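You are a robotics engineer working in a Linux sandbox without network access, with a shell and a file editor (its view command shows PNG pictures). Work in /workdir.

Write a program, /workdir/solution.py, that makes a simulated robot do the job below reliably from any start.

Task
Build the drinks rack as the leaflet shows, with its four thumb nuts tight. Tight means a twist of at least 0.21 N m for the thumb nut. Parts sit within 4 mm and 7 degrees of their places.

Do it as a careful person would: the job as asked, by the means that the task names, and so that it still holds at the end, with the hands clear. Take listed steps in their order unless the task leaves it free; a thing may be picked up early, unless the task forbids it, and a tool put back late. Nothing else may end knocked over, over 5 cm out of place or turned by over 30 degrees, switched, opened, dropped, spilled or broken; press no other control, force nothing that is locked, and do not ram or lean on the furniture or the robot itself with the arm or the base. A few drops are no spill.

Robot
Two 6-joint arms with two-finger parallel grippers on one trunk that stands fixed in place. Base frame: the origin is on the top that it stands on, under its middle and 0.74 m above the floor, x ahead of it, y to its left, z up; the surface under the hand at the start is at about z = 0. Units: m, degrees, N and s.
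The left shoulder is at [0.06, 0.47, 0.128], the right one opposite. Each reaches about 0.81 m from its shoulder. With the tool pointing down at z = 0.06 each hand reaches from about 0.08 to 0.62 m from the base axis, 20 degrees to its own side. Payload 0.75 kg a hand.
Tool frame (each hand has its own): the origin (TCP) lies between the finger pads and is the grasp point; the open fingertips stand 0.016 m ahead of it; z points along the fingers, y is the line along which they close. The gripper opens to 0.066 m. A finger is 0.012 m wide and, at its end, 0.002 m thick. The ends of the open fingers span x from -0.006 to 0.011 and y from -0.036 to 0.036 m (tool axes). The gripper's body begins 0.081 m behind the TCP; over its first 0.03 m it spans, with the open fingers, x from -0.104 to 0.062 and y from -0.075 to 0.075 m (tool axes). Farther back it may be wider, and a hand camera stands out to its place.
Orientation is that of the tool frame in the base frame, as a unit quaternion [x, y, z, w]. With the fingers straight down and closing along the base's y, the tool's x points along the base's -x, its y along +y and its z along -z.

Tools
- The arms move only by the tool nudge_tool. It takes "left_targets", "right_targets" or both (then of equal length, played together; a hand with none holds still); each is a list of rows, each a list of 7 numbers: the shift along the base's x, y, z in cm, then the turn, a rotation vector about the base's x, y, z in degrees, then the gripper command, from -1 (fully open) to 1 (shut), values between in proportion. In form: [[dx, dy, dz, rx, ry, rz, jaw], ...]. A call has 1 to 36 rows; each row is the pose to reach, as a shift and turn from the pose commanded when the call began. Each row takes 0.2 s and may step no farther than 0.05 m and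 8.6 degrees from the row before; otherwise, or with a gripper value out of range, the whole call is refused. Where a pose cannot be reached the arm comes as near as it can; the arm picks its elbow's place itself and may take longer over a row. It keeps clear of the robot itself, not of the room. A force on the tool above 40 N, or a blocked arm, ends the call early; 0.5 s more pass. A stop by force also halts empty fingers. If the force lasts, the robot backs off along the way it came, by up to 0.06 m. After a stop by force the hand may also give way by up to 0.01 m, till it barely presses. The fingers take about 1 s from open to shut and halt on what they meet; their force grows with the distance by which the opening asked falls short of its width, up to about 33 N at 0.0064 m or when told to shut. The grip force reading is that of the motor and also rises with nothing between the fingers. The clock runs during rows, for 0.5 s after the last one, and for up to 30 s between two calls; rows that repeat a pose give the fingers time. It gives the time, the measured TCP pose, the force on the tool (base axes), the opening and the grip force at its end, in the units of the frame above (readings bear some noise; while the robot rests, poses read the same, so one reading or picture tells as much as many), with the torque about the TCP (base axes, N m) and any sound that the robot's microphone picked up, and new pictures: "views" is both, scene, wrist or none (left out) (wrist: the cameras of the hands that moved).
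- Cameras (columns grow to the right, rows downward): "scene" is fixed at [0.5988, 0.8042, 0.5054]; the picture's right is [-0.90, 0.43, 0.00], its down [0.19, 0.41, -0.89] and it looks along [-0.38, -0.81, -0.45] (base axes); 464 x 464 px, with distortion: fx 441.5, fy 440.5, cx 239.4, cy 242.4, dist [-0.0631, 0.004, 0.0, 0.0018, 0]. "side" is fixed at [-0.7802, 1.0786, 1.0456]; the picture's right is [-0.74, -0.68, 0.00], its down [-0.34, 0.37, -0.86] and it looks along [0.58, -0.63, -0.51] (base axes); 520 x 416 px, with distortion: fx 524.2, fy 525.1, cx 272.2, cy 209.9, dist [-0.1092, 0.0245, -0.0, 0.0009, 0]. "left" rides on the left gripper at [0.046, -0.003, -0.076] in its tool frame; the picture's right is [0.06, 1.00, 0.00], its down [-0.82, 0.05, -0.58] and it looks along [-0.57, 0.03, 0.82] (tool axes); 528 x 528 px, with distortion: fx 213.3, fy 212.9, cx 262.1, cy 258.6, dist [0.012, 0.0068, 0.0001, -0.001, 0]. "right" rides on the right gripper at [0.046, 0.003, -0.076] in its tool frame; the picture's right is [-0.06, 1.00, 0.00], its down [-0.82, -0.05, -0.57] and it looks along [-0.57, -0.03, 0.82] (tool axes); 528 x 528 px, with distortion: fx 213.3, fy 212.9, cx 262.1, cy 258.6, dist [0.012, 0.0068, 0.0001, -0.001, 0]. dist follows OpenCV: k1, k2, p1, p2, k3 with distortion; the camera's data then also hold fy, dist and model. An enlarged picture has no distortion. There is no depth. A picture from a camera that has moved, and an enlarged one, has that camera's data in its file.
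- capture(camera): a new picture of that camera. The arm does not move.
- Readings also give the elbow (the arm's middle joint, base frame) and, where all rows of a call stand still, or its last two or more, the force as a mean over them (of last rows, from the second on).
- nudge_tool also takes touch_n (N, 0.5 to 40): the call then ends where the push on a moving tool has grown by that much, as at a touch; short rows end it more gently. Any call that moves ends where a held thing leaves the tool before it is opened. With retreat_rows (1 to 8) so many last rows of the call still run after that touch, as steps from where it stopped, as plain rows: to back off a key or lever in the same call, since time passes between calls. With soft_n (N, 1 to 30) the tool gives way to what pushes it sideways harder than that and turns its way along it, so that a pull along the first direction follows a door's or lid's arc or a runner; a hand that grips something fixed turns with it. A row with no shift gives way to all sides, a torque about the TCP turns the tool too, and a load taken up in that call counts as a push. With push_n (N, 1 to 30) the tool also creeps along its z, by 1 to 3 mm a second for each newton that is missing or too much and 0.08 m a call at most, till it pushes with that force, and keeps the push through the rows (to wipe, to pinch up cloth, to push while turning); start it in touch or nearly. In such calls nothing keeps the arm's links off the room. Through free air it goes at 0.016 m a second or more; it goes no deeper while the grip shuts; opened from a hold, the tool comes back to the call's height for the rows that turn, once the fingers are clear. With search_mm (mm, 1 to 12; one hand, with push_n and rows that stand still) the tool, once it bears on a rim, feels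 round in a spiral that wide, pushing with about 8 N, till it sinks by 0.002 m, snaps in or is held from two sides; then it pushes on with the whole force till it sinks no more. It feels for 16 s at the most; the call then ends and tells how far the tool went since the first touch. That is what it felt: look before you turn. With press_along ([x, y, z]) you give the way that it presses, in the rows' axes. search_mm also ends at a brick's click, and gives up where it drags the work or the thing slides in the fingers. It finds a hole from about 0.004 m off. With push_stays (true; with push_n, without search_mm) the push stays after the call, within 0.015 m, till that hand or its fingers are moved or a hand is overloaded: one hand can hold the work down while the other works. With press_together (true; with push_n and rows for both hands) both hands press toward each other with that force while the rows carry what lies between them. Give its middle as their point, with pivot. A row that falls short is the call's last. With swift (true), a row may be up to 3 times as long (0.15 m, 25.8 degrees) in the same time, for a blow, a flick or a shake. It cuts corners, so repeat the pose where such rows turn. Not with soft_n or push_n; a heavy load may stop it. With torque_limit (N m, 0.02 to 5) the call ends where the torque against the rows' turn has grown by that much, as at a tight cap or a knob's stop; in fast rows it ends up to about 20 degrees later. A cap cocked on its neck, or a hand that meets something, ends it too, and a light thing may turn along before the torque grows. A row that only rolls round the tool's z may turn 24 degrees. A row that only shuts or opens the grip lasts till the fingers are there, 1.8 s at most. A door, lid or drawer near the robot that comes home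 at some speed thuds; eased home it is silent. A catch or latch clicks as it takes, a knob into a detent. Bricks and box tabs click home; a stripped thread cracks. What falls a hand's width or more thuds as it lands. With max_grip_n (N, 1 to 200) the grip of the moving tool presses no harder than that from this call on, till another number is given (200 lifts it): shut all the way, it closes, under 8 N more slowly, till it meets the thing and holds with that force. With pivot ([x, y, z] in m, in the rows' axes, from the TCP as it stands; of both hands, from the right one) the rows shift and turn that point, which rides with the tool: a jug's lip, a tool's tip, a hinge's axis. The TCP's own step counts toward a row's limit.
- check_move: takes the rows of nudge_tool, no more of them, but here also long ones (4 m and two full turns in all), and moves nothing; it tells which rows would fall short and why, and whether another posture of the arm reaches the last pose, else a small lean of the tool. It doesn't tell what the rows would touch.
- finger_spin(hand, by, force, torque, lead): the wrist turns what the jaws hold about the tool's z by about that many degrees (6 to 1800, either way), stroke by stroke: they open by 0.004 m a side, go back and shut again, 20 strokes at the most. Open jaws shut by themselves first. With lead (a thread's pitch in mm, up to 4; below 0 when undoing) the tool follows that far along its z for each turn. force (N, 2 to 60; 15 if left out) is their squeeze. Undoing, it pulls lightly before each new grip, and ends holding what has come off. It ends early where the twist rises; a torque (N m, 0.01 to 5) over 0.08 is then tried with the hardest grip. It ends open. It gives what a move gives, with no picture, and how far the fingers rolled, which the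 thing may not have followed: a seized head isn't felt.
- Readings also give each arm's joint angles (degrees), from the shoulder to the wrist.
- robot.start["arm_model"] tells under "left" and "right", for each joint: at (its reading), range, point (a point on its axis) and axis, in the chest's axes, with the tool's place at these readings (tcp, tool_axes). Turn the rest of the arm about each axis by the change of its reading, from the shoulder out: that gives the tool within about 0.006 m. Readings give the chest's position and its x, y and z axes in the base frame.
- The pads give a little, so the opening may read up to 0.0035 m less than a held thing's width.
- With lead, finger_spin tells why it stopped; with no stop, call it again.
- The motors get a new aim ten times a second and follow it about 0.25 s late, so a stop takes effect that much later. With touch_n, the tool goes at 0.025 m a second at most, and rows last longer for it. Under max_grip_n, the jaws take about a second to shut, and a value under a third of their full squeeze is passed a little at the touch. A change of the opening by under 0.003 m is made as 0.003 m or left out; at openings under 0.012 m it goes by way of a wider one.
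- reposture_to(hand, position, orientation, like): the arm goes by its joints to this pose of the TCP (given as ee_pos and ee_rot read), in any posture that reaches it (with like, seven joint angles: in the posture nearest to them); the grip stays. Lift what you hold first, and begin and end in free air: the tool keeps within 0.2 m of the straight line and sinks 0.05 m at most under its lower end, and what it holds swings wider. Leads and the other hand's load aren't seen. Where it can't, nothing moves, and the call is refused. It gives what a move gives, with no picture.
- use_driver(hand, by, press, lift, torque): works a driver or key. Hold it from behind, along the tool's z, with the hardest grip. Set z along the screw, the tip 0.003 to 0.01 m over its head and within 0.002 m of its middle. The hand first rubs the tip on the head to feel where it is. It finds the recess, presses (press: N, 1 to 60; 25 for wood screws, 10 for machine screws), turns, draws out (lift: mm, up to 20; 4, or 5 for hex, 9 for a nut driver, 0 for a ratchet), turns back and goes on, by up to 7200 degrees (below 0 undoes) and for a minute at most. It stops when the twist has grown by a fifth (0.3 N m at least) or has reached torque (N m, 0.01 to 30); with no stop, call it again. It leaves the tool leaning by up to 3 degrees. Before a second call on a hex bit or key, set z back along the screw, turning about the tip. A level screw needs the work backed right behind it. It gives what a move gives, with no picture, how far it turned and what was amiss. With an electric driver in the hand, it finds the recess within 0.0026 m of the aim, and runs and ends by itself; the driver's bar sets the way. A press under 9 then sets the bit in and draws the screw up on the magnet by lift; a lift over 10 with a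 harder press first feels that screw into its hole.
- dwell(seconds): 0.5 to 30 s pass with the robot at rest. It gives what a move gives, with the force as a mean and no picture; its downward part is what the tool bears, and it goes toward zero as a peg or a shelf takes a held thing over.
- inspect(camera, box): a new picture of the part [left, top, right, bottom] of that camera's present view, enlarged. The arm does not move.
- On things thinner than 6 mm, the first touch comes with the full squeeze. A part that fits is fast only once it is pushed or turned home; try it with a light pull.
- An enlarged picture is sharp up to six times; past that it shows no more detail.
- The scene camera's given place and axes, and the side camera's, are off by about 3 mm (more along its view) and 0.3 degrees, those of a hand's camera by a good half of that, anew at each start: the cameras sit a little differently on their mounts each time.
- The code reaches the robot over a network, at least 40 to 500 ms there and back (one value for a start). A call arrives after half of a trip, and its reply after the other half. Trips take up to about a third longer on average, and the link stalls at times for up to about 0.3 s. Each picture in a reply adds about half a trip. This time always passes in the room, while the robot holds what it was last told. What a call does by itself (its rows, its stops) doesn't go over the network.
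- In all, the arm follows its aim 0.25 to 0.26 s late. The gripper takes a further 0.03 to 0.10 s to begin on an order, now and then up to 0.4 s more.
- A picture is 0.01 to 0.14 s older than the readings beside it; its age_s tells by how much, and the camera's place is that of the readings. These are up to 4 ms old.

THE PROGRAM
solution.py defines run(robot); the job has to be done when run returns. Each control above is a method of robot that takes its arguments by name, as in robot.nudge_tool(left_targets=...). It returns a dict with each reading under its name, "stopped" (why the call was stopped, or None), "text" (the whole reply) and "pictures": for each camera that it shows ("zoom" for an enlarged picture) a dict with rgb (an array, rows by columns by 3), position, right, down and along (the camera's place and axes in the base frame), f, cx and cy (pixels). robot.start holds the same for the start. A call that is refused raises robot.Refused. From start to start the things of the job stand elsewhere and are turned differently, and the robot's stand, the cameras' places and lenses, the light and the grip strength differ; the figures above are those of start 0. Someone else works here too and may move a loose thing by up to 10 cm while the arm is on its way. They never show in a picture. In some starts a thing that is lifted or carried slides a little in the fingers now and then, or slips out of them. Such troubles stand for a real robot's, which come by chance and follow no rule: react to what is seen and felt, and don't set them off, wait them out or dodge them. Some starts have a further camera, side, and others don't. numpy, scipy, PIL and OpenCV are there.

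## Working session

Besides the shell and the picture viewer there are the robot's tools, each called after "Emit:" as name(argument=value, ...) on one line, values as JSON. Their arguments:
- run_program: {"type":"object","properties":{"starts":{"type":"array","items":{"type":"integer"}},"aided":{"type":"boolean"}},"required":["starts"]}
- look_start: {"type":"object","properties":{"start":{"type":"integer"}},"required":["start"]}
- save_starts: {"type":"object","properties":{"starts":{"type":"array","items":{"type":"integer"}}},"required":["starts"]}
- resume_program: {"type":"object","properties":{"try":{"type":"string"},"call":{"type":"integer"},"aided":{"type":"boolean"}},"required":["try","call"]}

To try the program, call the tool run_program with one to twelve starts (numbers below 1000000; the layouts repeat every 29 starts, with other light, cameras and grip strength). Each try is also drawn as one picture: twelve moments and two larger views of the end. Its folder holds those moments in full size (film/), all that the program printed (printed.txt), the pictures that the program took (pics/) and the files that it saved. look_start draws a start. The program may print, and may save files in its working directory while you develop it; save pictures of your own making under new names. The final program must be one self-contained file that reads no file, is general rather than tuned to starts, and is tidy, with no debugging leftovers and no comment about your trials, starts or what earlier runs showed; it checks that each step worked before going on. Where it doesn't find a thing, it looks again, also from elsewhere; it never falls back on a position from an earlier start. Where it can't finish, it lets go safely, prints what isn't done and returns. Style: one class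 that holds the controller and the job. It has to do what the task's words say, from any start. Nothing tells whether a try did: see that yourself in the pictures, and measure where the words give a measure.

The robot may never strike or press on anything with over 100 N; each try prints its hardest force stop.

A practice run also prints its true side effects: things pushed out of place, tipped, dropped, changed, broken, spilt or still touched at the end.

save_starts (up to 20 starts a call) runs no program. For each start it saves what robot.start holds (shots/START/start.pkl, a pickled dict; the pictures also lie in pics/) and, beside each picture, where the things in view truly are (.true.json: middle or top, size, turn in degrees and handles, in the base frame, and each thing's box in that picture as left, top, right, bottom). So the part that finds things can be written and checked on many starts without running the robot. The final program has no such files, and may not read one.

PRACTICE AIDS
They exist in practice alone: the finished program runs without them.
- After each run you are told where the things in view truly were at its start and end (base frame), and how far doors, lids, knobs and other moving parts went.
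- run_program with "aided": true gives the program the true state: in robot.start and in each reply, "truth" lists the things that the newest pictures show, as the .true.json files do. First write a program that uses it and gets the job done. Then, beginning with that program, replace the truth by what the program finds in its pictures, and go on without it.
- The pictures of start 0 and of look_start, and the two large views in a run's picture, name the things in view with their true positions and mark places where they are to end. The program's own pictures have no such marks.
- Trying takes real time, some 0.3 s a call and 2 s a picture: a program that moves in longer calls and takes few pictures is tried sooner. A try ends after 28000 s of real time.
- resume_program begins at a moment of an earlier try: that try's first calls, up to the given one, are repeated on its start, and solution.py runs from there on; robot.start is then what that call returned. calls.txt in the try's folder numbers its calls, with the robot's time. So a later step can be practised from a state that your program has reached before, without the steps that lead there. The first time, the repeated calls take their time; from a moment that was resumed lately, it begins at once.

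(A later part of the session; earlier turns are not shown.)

```bash
cd /workdir && sed -n 1,520p solution.py
```

```text
"""Builds the two-tier drinks rack of the leaflet and tightens its four thumb nuts.

The arms' readings are off by some millimetres and degrees, so the hands' cameras guide them: the edges of
the parts' shapes are matched to enlarged pictures, and one Kalman filter keeps the poses of all parts together
with the errors of each arm. Every part is found, gripped, measured in the fingers, lined up, set in and looked at
again before the next step begins. A part that has been moved or has fallen is looked for anew.
"""

from contextlib import suppress
from functools import cache
from heapq import heappop, heappush
from itertools import chain, islice, product, takewhile, zip_longest
from types import SimpleNamespace as Record

import cv2
import numpy as np
from scipy.spatial import ConvexHull
from scipy.spatial.distance import cdist
from scipy.spatial.transform import Rotation

MM, DEG = 1e-3, np.pi / 180
UP = np.array([0., 0., 1.])


# ---------------------------------------------------------------- poses

def unit(vectors):
    return vectors / (np.linalg.norm(vectors, axis=-1, keepdims=True) + 1e-12)


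def turn(vector):
    return cv2.Rodrigues(np.asarray(vector, float))[0]


def turn_of(matrix):
    return Rotation.from_matrix(matrix[:3, :3]).as_rotvec()


def pose(place=(0, 0, 0), axes=None):
    T = np.eye(4)
    T[:3, 3] = place
    if axes is not None:
        T[:3, :3] = axes
    return T


def spin(axis, angle):
    """Rotation matrix about the x, y or z axis (0, 1, 2)."""
    R, i, j = np.eye(3), (axis + 1) % 3, (axis + 2) % 3
    R[i, i] = R[j, j] = np.cos(angle)
    R[j, i] = np.sin(angle)
    R[i, j] = -R[j, i]
    return R


def inverse(T):
    return pose(-T[:3, :3].T @ T[:3, 3], T[:3, :3].T)


def apply(T, points):
    return np.asarray(points) @ T[:3, :3].T + T[:3, 3]


def twist(step, centre=np.zeros(3)):
    """The motion that turns by step[3:] about centre and shifts by step[:3]."""
    R = turn(step[3:])
    return pose(centre - R @ centre + step[:3], R)


def untwist(T, centre=np.zeros(3)):
    return np.r_[apply(T, centre) - centre, turn_of(T)]


def raised(T, height):
    return pose(height * UP) @ T


def pointing(yaw, tilt):
    """Tool axes with the fingers down, then leaned forward by tilt and turned by yaw."""
    return spin(2, yaw) @ spin(1, np.pi - tilt)


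# ---------------------------------------------------------------- arm

UPPER_ARM, FOREARM, HAND = np.array([.0596, 0, .3]), .3, .1998
TOOL_AXES = spin(1, np.pi / 2)
JOINT_AXES = (2, 1, 1, 0, 1, 0)


def links(q):
    """Frames of the six links and of the tool, from the shoulder."""
    frames, T = [], np.eye(4)
    for offset, axis, angle in zip((0, 0, UPPER_ARM, (FOREARM, 0, 0), 0, 0), JOINT_AXES, q):
        T = T @ pose(offset, spin(axis, angle))
        frames.append(T)
    return frames + [T @ pose((HAND, 0, 0), TOOL_AXES)]


def joints_for(T):
    """Joint angles (elbow up) for a tool pose given from the shoulder, or None."""
    wrist, upper = T[:3, 3] - HAND * T[:3, 2], np.hypot(UPPER_ARM[0], UPPER_ARM[2])
    span = np.sqrt(wrist @ wrist)
    if not .1 < span < upper + FOREARM - 1e-4:
        return None
    waist, rise = np.arctan2(wrist[1], wrist[0]), np.arcsin(wrist[2] / span)
    shoulder = (np.arcsin((upper ** 2 + span ** 2 - FOREARM ** 2) / (2 * upper * span))
                - rise - np.arctan2(UPPER_ARM[0], UPPER_ARM[2]))
    slope = np.arccos((FOREARM ** 2 + span ** 2 - upper ** 2) / (2 * FOREARM * span)) - rise
    M = (spin(2, waist) @ spin(1, slope)).T @ T[:3, :3] @ TOOL_AXES.T
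    return np.array([waist, shoulder, slope - shoulder, np.arctan2(M[1, 0], -M[2, 0]),
                     np.arccos(np.clip(M[0, 0], -1, 1)), np.arctan2(M[0, 1], M[0, 2])])


def jacobian(q):
    frames = links(q)
    axes = np.array([T[:3, axis] for T, axis in zip(frames, JOINT_AXES)])
    levers = frames[6][:3, 3] - np.array([T[:3, 3] for T in frames[:6]])
    return np.c_[np.cross(axes, levers), axes].T


def gravity(q):
    """Rough torque of the arm's own weight on each joint."""
    frames = links(q)
    torque = np.zeros(6)
    for link, mass, centre in ((1, .8, (.02, 0, .226)), (2, .74, (.19, 0, 0)), (5, .8, (.09, 0, .015))):
        at = apply(frames[link], centre)
        for j in range(link + 1):
            lever, axis = at - frames[j][:3, 3], frames[j][:3, JOINT_AXES[j]]
            torque[j] += 9.81 * mass * (lever[0] * axis[1] - lever[1] * axis[0])
    return torque


# ---------------------------------------------------------------- shapes (lengths in mm)

COLOURS = dict(table=(97, 115, 102), plate=(160, 161, 173), card=(163, 159, 155), wood=(145, 126, 100),
               nut=(50, 50, 50), divider=(170, 117, 124), red=(160, 72, 62), orange=(165, 110, 52),
               yellow=(178, 158, 57), green=(69, 130, 76), blue=(57, 92, 142), purple=(108, 82, 138),
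               post=(150, 150, 163), sign=(175, 168, 162), wall=(88, 88, 95), stud=(120, 118, 118),
               hole=(18, 18, 18), finger=(45, 45, 45), stripe=(57, 62, 115), unknown=(np.nan,) * 3)


def solid(corners, colour, rounding=0.):
    """A convex solid: its face planes, and its edges with the two faces that meet in each."""
    corners = np.asarray(corners, float) * MM
    hull = ConvexHull(corners)
    _, first, face = np.unique(np.round(hull.equations, 6) + 0., axis=0, return_index=True, return_inverse=True)
    face = face.ravel()
    edges = np.array([(*np.delete(triangle, k), face[i], face[j]) for i, triangle in enumerate(hull.simplices)
                      for k, j in enumerate(hull.neighbors[i]) if face[i] < face[j]])
    return Record(planes=hull.equations[first] * [1, 1, 1, -1], edges=corners[edges[:, :2]], faces=edges[:, 2:],
                  colours=np.tile(COLOURS[colour], (len(first), 1)), corners=corners,
                  rounding=np.full(len(edges), rounding * MM))


def block(x, y, size_x, size_y, foot, top, colour, rounding=0.):
    return [solid([(x + a * size_x / 2, y + b * size_y / 2, z) for a in (-1, 1) for b in (-1, 1)
                   for z in (foot, top)], colour, rounding)]


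def disc(x, y, width, foot, top, colour, sides=12):
    radius = width / (1 + np.cos(np.pi / sides))
    return [solid([(x + radius * np.cos(a), y + radius * np.sin(a), z)
                   for a in np.arange(sides) * 2 * np.pi / sides for z in (foot, top)], colour)]


def spokes(*drums):
    """Bars that, set down four times at 45 degrees, fill eight-sided drums (width, foot, top)."""
    return [block(0, 0, width, .42 * width, foot, top, 'unknown') for width, foot, top in drums]


def socket(x, y, size_x, size_y, foot, height, rim=1.5, chamfer=2.):
    """Four walls, 3 mm thick, with a chamfered mouth."""
    top = foot + height
    cut = ((0, foot), (0, top), (rim, top), (3, top - chamfer), (3, foot))
    return [solid([(x + a * (size_x / 2 - inset), y + b * (size_y / 2 - inset), z) for a, b in ends
                   for inset, z in cut], 'wall')
            for ends in (((-1, -1), (-1, 1)), ((1, -1), (1, 1)), ((-1, -1), (1, -1)), ((-1, 1), (1, 1)))]


def shape(*pieces):
    """Joins pieces (lists of solids) into one shape; each piece also gives one box to keep clear of."""
    solids = [s for piece in pieces for s in piece]
    counts = [len(s.planes) for s in solids]
    first = np.cumsum([0] + counts[:-1])
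    bounds = np.array([(c.min(0), c.max(0)) for c in (np.concatenate([s.corners for s in p]) for p in pieces)])
    joined = {key: np.concatenate([vars(s)[key] for s in solids])
              for key in ('planes', 'edges', 'colours', 'corners', 'rounding')}
    return Record(**joined, faces=np.concatenate([s.faces + k for s, k in zip(solids, first)]), first=first,
                  owner=np.repeat(np.arange(len(solids)), counts), boxes=bounds,
                  low=bounds[:, 0].min(0), high=bounds[:, 1].max(0))


FLOOR = 18
TAG_COLOURS = ('green', 'blue', 'purple', 'red', 'orange', 'yellow')
TAG_SLOTS = [(-63, y) for y in (86, 0, -86)]
DIVIDER_SLOTS = [(2, y) for y in (43, -43)]
CORNERS = [(56, 145), (-56, 145), (56, -145), (-56, -145)]
SIGN_SLOT = (64, 0)
TRAY_DIVIDERS = [(-110, y) for y in (78, 26, -26, -78)]
TRAY_POSTS = [(90, y) for y in (87, 29, -29, -87)]
BAYS = ([socket(*at, 19, 43, FLOOR, 8) for at in TAG_SLOTS] + [socket(*at, 87, 12, FLOOR, 12) for at in DIVIDER_SLOTS])
POST_MARKS = [block(0, 0, *size, z, z + 10, 'nut')[0] for z in range(25, 126, 20) for size in ((20.2, 6), (6, 20.2))]
SHAPES = dict(
    clutter=shape(block(400, 0, 500, 1100, 0, 190, 'unknown')),
    heap=shape(block(0, 0, 200, 400, -400, 65, 'unknown')),
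    table=shape(block(300, 0, 900, 1400, -20, 0, 'table')),
    room=shape(block(300, -680, 1600, 100, 0, 900, 'unknown'), block(750, 0, 100, 1600, 0, 900, 'unknown'),
               block(400, 900, 700, 560, 0, 150, 'unknown')),
    base=shape(block(0, 0, 150, 324, 4, FLOOR, 'plate'), *BAYS,
               *[socket(*at, 26.8, 26.8, FLOOR, 28, 1, 3) for at in CORNERS]),
    deck=shape(block(0, 0, 150, 324, FLOOR - 3, FLOOR, 'plate'), *BAYS, socket(*SIGN_SLOT, 12, 157, FLOOR, 12),
               *[block(x, 0, 3, 324, 0, FLOOR - 3, 'plate') for x in (-73.5, 73.5)],
               *[disc(*at, 7.6, FLOOR - 3.05, FLOOR + .05, 'hole') for at in CORNERS]),
    tray=shape(block(-25, 0, 290, 230, 0, 8, 'wood'), socket(0, 0, 13, 159, 8, 10),
               *[socket(*at, 89, 13, 8, 10) for at in TRAY_DIVIDERS],
               *[socket(*at, 28.8, 28.8, 8, 22, 1, 3) for at in TRAY_POSTS]),
    leaflet=shape(block(2, 0, 4, 428, 0, 306, 'card')),
    easel=shape(block(70, 0, 140, 428, 0, 306, 'unknown')),
    pedestal=shape(*spokes((200, 0, 9), (132, 9, 78), (108, 78, 165))),
    housing=shape(block(-135, 0, 140, 130, 0, 58, 'unknown')),
    foot=shape(*spokes((104, 0, 46), (84, 46, 62), (66, 62, 100))),
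    mast=shape(disc(0, 0, 40, 0, 800, 'unknown', 8)),
    hand=shape(block(0, 0, 56, 152, -114, -80, 'unknown'), block(-65, 0, 100, 56, -140, -88, 'unknown'),
               block(46, 0, 40, 48, -108, -66, 'unknown'), disc(0, 0, 84, -245, -114, 'unknown', 8)),
    grasp=shape(block(3, 0, 18, 76, 0, 16, 'unknown')),
    divider=shape(block(0, 0, 80, 5, 0, 50, 'divider', 1)),
    post=shape(block(0, 0, 20, 20, 0, 150, 'post', 1) + POST_MARKS, disc(0, 0, 5.8, 150, 166, 'stud', 8)),
    sign=shape(block(0, 0, 5, 150, 0, 60, 'sign', .5) + block(-2.5, 0, .1, 149, 54, 59.5, 'stripe')),
    nut=shape(disc(0, 0, 28.3, 4, 16, 'nut', 20) + disc(0, 0, 18, 0, 4, 'nut') + disc(0, 0, 6.7, -.05, 16.05, 'hole')),
    **{colour: shape(block(0, 0, 11.6, 35.6, 0, 30, colour, 1)) for colour in TAG_COLOURS})
KNUCKLE = [(x, y, 1) for x in (11.6, -5.8) for y in (1.3, 8.1)]
FINGER = [(KNUCKLE + [(x, y, z) for x, z in ((9, 16), (-2, 15.5)) for y in (0, 2.3)], 'finger'),
          (KNUCKLE + [(21, 5, -40), (21.5, 24, -42), (-21, 6.5, -61), (-21, 28, -61), (22, 5, -61), (22, 28, -61)],
           'unknown'),
          ([(x, y, z) for x, z in ((20, -42), (25, -44), (28, -50), (28, -60), (18, -82), (-22, -82), (-21, -61))
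            for y in (4.5, 29)], 'unknown')]
FINGERS = {side: shape(*[[solid(np.array(corners) * [1, side, 1], colour)] for corners, colour in FINGER])
           for side in (-1, 1)}


# ---------------------------------------------------------------- matching shapes to pictures
# A scene is a list of (shape, pose in the camera's frame).

POINT_GAP = 6
CONTRAST = np.array([[1 / 3, 1 / 3, 1 / 3], [1.2, -1.2, 0], [.7, .7, -1.4]], np.float32).T


def project(view, points):
    return points[..., :2] / points[..., 2:] * view.f + view.centre


def rays(view, pixels):
    pixels = np.asarray(pixels, float)
    return np.concatenate([(pixels - view.centre) / view.f, np.ones(pixels.shape[:-1] + (1,))], -1)


def cast(scene, directions, up):
    """Depth, shaded colour and scene index of what each ray meets first."""
    count = len(directions)
    depth, colour, who = np.full(count, np.inf), np.full((count, 3), np.nan), np.full(count, -1)
    for k, (form, T) in enumerate(scene):
        eye, way = -T[:3, 3] @ T[:3, :3], directions @ T[:3, :3] + 1e-9
        a, b = (form.low - 1e-4 - eye) / way, (form.high + 1e-4 - eye) / way
        near, far = np.minimum(a, b).max(1), np.maximum(a, b).min(1)
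        i = np.flatnonzero((near < far) & (far > 0) & (near < depth))
        if not len(i):
            continue
        slope = (way[i] @ form.planes[:, :3].T).astype(np.float32)
        slope[slope == 0] = 1e-12
        reach = (form.planes[:, 3] - form.planes[:, :3] @ eye).astype(np.float32) / slope
        entry = np.where(slope < 0, reach, -np.inf)
        near = np.maximum.reduceat(entry, form.first, 1)
        far = np.minimum.reduceat(np.where(slope < 0, np.inf, reach), form.first, 1)
        near[(near > far) | (near <= 0)] = np.inf
        hit = near.min(1) < depth[i]
        face = np.where(form.owner == near[hit].argmin(1)[:, None], entry[hit], -np.inf).argmax(1)
        light = .6 + .4 * np.clip(form.planes[face, :3] @ (up @ T[:3, :3]), 0, 1)
        depth[i[hit]], colour[i[hit]], who[i[hit]] = near[hit].min(1), form.colours[face] * light[:, None], k
    return depth, colour, who


def outline(view, scene, which, most=2400):
    """Points on the edges of the shapes `which` that should show, with the contrast expected across each."""
    found = []
    for k in which:
        form, T = scene[k]
        front = (form.planes[:, :3] @ (-T[:3, 3] @ T[:3, :3]) > form.planes[:, 3])[form.faces]
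        normals = form.planes[form.faces, :3] @ T[:3, :3].T
        bend = (normals[:, 0] * normals[:, 1]).sum(1)
        shown = front.any(1) & (~front.all(1) | (bend < .85))
        ends, crease, corner = apply(T, form.edges[shown]), front.all(1)[shown], normals[shown].sum(1)
        run = ends[:, 1] - ends[:, 0]
        outward = unit(np.where(crease[:, None], corner, np.cross(ends[:, 0], run)))
        outward *= np.sign((outward * corner).sum(1))[:, None]
        inset = form.rounding[shown, None] * (outward - corner / (1 + bend[shown, None]))
        count = np.linalg.norm(run, axis=1) * view.f / np.maximum(ends[:, :, 2].mean(1), .05) / POINT_GAP
        count = np.clip(count, 1, 150).astype(int)
        j = np.repeat(np.arange(len(ends)), count)
        share = (np.arange(count.sum()) - np.repeat(np.cumsum(count) - count, count) + .5) / count[j]
        found.append(np.c_[ends[j, 0] + share[:, None] * run[j], run[j], inset[j], crease[j], np.full(len(j), k)])
    found = np.concatenate(found)
    found = found[found[:, 2] > .02]
    pixels = project(view, found[:, :3])
    inside = np.flatnonzero(((pixels > 3) & (pixels < view.size - 4)).all(1))
    inside = inside[np.linspace(0, len(inside) - 1, min(len(inside), most)).astype(int)]
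    points, run, inset, crease, owner = np.split(found[inside], [3, 6, 9, 10], 1)
    pixels = pixels[inside]
    across = unit((project(view, points + 1e-3 * run) - pixels)[:, ::-1] * [-1, 1])
    depth, colour, who = cast(scene, rays(view, np.r_[pixels - 1.5 * across, pixels + 1.5 * across, pixels]), view.up)
    before, after, _ = np.log(colour.reshape(3, -1, 3) + 8)
    change = (after - before) @ CONTRAST
    strength = np.linalg.norm(change, axis=1)
    keep = ((depth.reshape(3, -1)[2] > points[:, 2] - 5e-4) & (strength > .15)
            & (who.reshape(3, -1)[:2] == owner[:, 0]).any(0))
    points = (points + inset)[keep]
    return Record(points=points, pixels=project(view, points), across=across[keep], change=unit(change[keep]),
                  strength=np.maximum(strength[keep], .25), crease=crease[keep, 0] > 0)


def edge_peaks(view, edge, reach):
    """Offsets and weights of the matching colour steps across each outline point."""
    steps = np.arange(-reach - 3, reach + 4)
    along, profile = edge.across[:, ::-1] * [1, -1], 0
    for k in range(-2, 3):
        at = ((edge.pixels + k * along)[:, None] + steps[:, None] * edge.across[:, None]).astype(np.float32)
        profile = profile + cv2.remap(view.image, at[..., 0], at[..., 1], cv2.INTER_LINEAR,
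                                      borderMode=cv2.BORDER_REPLICATE)
    rise = 2 * (profile[:, 3:-1] - profile[:, 1:-3]) / (profile[:, 4:] + profile[:, :-4])
    rise = np.einsum('psc,pc->ps', rise, edge.change @ CONTRAST.T)
    rise = np.maximum(rise, -rise * np.where(edge.crease, .7, .25)[:, None])
    a, b, c = rise[:, :-2], rise[:, 1:-1], rise[:, 2:]
    offset = steps[3:-3] + np.clip(.5 * (a - c) / np.minimum(a - 2 * b + c, -1e-6), -.5, .5)
    return offset, np.where((b >= a) & (b > c) & (b > .05), np.minimum(b / (.4 * edge.strength[:, None]), 1), 0)


def slide(view, edge, centre, doubt):
    """The likeliest pixels of the outline: each of a few bendings that doubt allows is slid over the picture."""
    root = np.linalg.cholesky(doubt)
    motion = image_motion(view, edge.points, centre) @ root
    shift = motion.mean(0)
    reach = float(np.clip(3 * np.linalg.norm(shift, axis=1).max(), 6, 110))
    stride = max(1, round(reach / 18))
    _, sizes, modes = np.linalg.svd((motion - shift).reshape(-1, 6) / np.sqrt(len(motion)), full_matrices=False)
    counts = np.minimum((sizes[:2] / max(stride, 1.5)).astype(int), (3, 2))
    image = np.log(cv2.GaussianBlur(view.image, (0, 0), .7 * stride + .3)[::stride, ::stride]) @ CONTRAST
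    reach = int(reach / stride)
    pad = reach + 40
    slopes = np.pad(np.dstack([cv2.Sobel(image, -1, 1, 0, scale=.25), cv2.Sobel(image, -1, 0, 1, scale=.25)]),
                    ((pad, pad), (pad, pad), (0, 0)))
    some = np.linspace(0, len(edge.pixels) - 1, min(len(edge.pixels), 150)).astype(int)
    weights = (np.c_[edge.change * edge.across[:, :1], edge.change * edge.across[:, 1:]]
               / (.25 * edge.strength[:, None]))[some].astype(np.float32)
    against = np.where(edge.crease[some], .6, -.3).astype(np.float32)
    moves = stride * np.dstack(np.meshgrid(*[np.arange(-reach, reach + 1)] * 2))
    spread = np.linalg.inv(shift @ shift.T + 9 * np.eye(2))
    places = []
    for amounts in product(*[np.arange(-n, n + 1) * 2.6 / (n + .5) for n in counts]):
        pixels = project(view, apply(twist(root @ (amounts @ modes[:2]), centre), edge.points))
        cells = np.clip(np.round(pixels[some] / stride).astype(int) + pad, reach, len(slopes) - reach - 1)
        score = np.array([slopes[y - reach:y + reach + 1, x - reach:x + reach + 1] @ w
                          for (x, y), w in zip(cells, weights)]).clip(-1, 1)
        score = np.where(score > 0, score, -score * against[:, None, None]).mean(0)
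        score -= .012 * (((moves @ spread) * moves).sum(2) + np.dot(amounts, amounts))
        best = np.unravel_index(score.argmax(), score.shape)
        places.append((score[best], pixels + moves[best]))
    return [pixels for _, pixels in sorted(places, key=lambda place: -place[0])[:4]]


def image_motion(view, points, centre):
    """How the pixels of points change with a twist about centre."""
    J = np.zeros((len(points), 2, 3))
    J[:, 0, 0] = J[:, 1, 1] = 1
    J[:, :, 2] = -points[:, :2] / points[:, 2:]
    J *= view.f / points[:, 2, None, None]
    return np.concatenate([J, np.cross((points - centre)[:, None], J)], 2)


def match(view, scene, which, centre, doubt):
    """The twist about centre, of covariance doubt, that lays the shapes `which` on the picture.

    Also gives the information that the picture holds on it, and the share of the outline that was found."""
    prior, first = np.linalg.inv(doubt), outline(view, scene, which)
    best = Record(step=np.zeros(6), information=0 * prior, score=0., count=len(first.points))
    if best.count < 12:
        return best
    J = image_motion(view, first.points, centre)
    reach = 3 * np.sqrt(np.einsum('pia,ab,pib->pi', J, doubt, J).mean(0).max())
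    for goal in slide(view, first, centre, doubt) + [None] if reach > 8 else [None]:
        M, edge = np.eye(4), first
        for _ in range(3 * (goal is not None)):
            points = apply(M, first.points)
            J = image_motion(view, points, centre).reshape(-1, 6)
            pull = J.T @ (goal - project(view, points)).ravel() / len(points) - prior @ untwist(M, centre)
            M = twist(np.linalg.solve(J.T @ J / len(points) + prior, pull), centre) @ M
        for stage, widths in enumerate(((6, 4, 2.5) if reach > 8 else (4, 2.5), (2, 1.3, .8))):
            if stage or goal is not None:
                edge = outline(view, [(form, M @ T if k in which else T) for k, (form, T) in enumerate(scene)], which)
            if len(edge.points) < 12:
                break
            rest, each = apply(inverse(M), edge.points), np.arange(len(edge.points))
            offset, quality = edge_peaks(view, edge, int(3 * widths[0]) + 1)
            for width in np.repeat(widths, 3):
                points = apply(M, rest)
                miss = offset - ((project(view, points) - edge.pixels) * edge.across).sum(1)[:, None]
                weight = quality / (1 + (miss / width) ** 2 / 2) ** 2
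                miss, weight = miss[each, weight.argmax(1)], weight.max(1)
                J = (image_motion(view, points, centre) * edge.across[:, :, None]).sum(1)
                scaled = weight / (max(width, 1) ** 2 * max(1, len(weight) / 100))
                information = J.T @ (scaled[:, None] * J)
                pull = J.T @ (scaled * miss) - prior @ untwist(M, centre)
                M = twist(np.linalg.solve(information + prior, pull), centre) @ M
        else:
            found = (np.abs(miss) < max(1.2, .35 * MM * view.f / points[:, 2].mean())) & (weight > .1)
            if found.mean() > best.score:
                best = Record(step=untwist(M, centre), information=information, score=found.mean(), count=len(miss))
            if best.score > .8:
                break
    return best


# ---------------------------------------------------------------- the arms' figures

JOINT_LOW = np.array([-150, -60, -69, -140, 14, -168]) * DEG
JOINT_HIGH = np.array([150, 66, 80, 140, 122, 168]) * DEG
STIFFNESS = np.array([43, 265, 227, 10.4, 37, 10.4])
FULL_OPEN = .066
# What is estimated for each arm: joint offsets, the stand's place, the camera's mount, and
# joint offsets that hold only near the present posture.
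OFFSET, STAND, MOUNT, LOCAL = slice(0, 6), slice(6, 12), slice(12, 18), slice(18, 24)
ARM_DOUBT = np.r_[np.array([1, 1, 1, 2.5, 2.5, 2.5]) * DEG, [5 * MM, 4 * MM, 2 * MM], [.35 * DEG] * 3,
                  [2 * MM] * 3, [.2 * DEG] * 3, np.array([.04, .04, .05, .12, .12, .12]) * DEG]
# A joint trails its command by: bias + direction * (friction + rubbing * |torque|) + give * torque.
TRAIL = np.array([[0, .26, 0, 0], [0, .15, .08, 0], [0, .35, 0, 0], [0, .13, 0, 0], [0, .1, 0, 0],
                  [0, .28, 0, 0]]) * DEG
TRAIL_DOUBT = np.array([[.1, .1, 0, 0], [.6, .12, .03, .15], [.5, .1, 0, .1], [.3, .06, 0, 1], [.3, .06, 0, .6],
                        [.1, .1, 0, 0]]) * DEG


def doubts(across, height, tilt, yaw):
    """Standard deviations of a pose, given in mm and degrees."""
    return np.array([across * MM, across * MM, height * MM, tilt * DEG, tilt * DEG, yaw * DEG])


def name_of(item):
    return f'{item.kind} tag' if item.kind in TAG_COLOURS else item.kind


def middle_of(thing):
    return (thing.shape.low + thing.shape.high) / 2


def carry_over(T, centre):
    """Turns a small twist in the frame T into a twist about centre in the outer frame."""
    R, A = T[:3, :3], np.zeros((6, 6))
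    A[:3, :3] = A[3:, 3:] = R
    A[:3, 3:] = np.cross(R.T, centre - T[:3, 3]).T
    return A


# ---------------------------------------------------------------- room taken up by an arm

def finger_points():
    """Points on one shut finger (on the side of +y), in the tool's frame."""
    points = []
    for z in np.linspace(16, -80, 13):
        low, high, inner, outer = (np.interp(-z, (-16, 40, 61, 82), row) for row in
                                   ((-2, -16, -21, -22), (10, 21, 28, 22), (0, 5, 5, 5), (2.5, 24, 28, 29)))
        points += [(x, y, z) for x in np.linspace(low, high, 2 if z > -8 else 4) for y in (inner, outer)]
    return np.array(points) * MM


FINGER_POINTS = finger_points()
# Balls (x, y, z, radius) round the gripper's body, in the tool's frame, and round the arm's links.
BODY_BALLS = np.array([(x, y, -95, 18) for x in (-12, 12) for y in range(-63, 64, 18)]
                      + [(x, y, z, 21) for x, z in ((-96, -110), (-74, -118), (-50, -122)) for y in (-10, 10)]
                      + [(48, 0, -85, 17), (32, 0, -92, 15), (0, 0, -130, 38), (0, 0, -160, 42), (0, 0, -195, 52)]) * MM
FOREARM_BALLS = np.array([(x, 0, 0, 48 if x > 170 or x < 40 else 32) for x in range(0, 300, 35)]) * MM
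UPPER_BALLS = np.array([(0, 0, z, 42) for z in range(60, 301, 40)]) * MM
# The robot keeps its hands off its own body: heights, and the radii of the barred zones there.
PEDESTAL_ZONE, MAST_ZONE = ((.09, .11, .18, .22), (.116, .06, .06, 0)), ((.045, .11), (.063, .03))
MAST_FOOT, MAST_LEAN = .08, 16 * DEG

SMALL = TAG_COLOURS + ('nut',)
PAD = np.array([3.5, 0, 8]) * MM
JOINT_REACH = np.array([.5, .5, .45, .25, .25, .18])
# Ways to grip: the part's axis along which the fingers close, its width there, the point down to
# which the fingertips go (mm), and how much less the grip is liked.
GRIPS = dict(
    divider=[(1, 5, (0, 0, 16), 0), (1, 5, (22, 0, 16), 1), (1, 5, (-22, 0, 16), 1), (1, 5, (0, 0, 26), 1)],
    post=[(axis, 20, (0, 0, z), cost) for axis in (0, 1) for z, cost in ((120, .5), (100, 0), (78, .2))],
    sign=[(0, 5, (0, 0, 18), 0), (0, 5, (0, 0, 32), 1)],
    deck=[(1, 12, (2, y, FLOOR + .8), 0) for y in (43, -43)],
    **{colour: [(0, 12, (0, 0, 11), 0), (1, 36, (0, 0, 11), 1.)] for colour in TAG_COLOURS})
NUT_WIDTH = 28.3 * MM
TURNS = dict(post=4, sign=1, deck=1, nut=6)
DEPTH = dict(divider=.012, sign=.012, post=.028, deck=.016, nut=.007, **{colour: .008 for colour in TAG_COLOURS})


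def hand_balls(opening, load=None):
    finger = FINGER_POINTS + (0, opening / 2, 0)
    points = np.r_[finger, finger * [1, -1, 1], np.zeros((0, 3)) if load is None else load]
    return np.r_[BODY_BALLS, np.c_[points, np.full(len(points), MM)]]


def pad_height(tilt):
    """How far the middle of the pads is over the fingertips' lowest corner, at a tilt in degrees."""
    return (8 * np.cos(tilt * DEG) + 5.5 * np.sin(abs(tilt) * DEG)) * MM


def grips_for(kind):
    """Tool poses in the part's frame."""
    if kind == 'nut':
        axes = [(pointing(yaw * DEG, tilt * DEG), tilt) for yaw in range(0, 360, 20) for tilt in (0, 20, 35)]
        return [Record(T=pose(.011 * UP - R @ PAD, R), width=NUT_WIDTH, cost=tilt / 30, tilt=tilt) for R, tilt in axes]
    grips = []
    for axis, width, point, cost in GRIPS[kind]:
        for yaw in (0, 180):
            for tilt in range(-80, 81, 10):
                axes = pointing((yaw + 90 * (1 - axis)) * DEG, tilt * DEG)
                pad = np.array(point) * MM + pad_height(tilt) * UP
```

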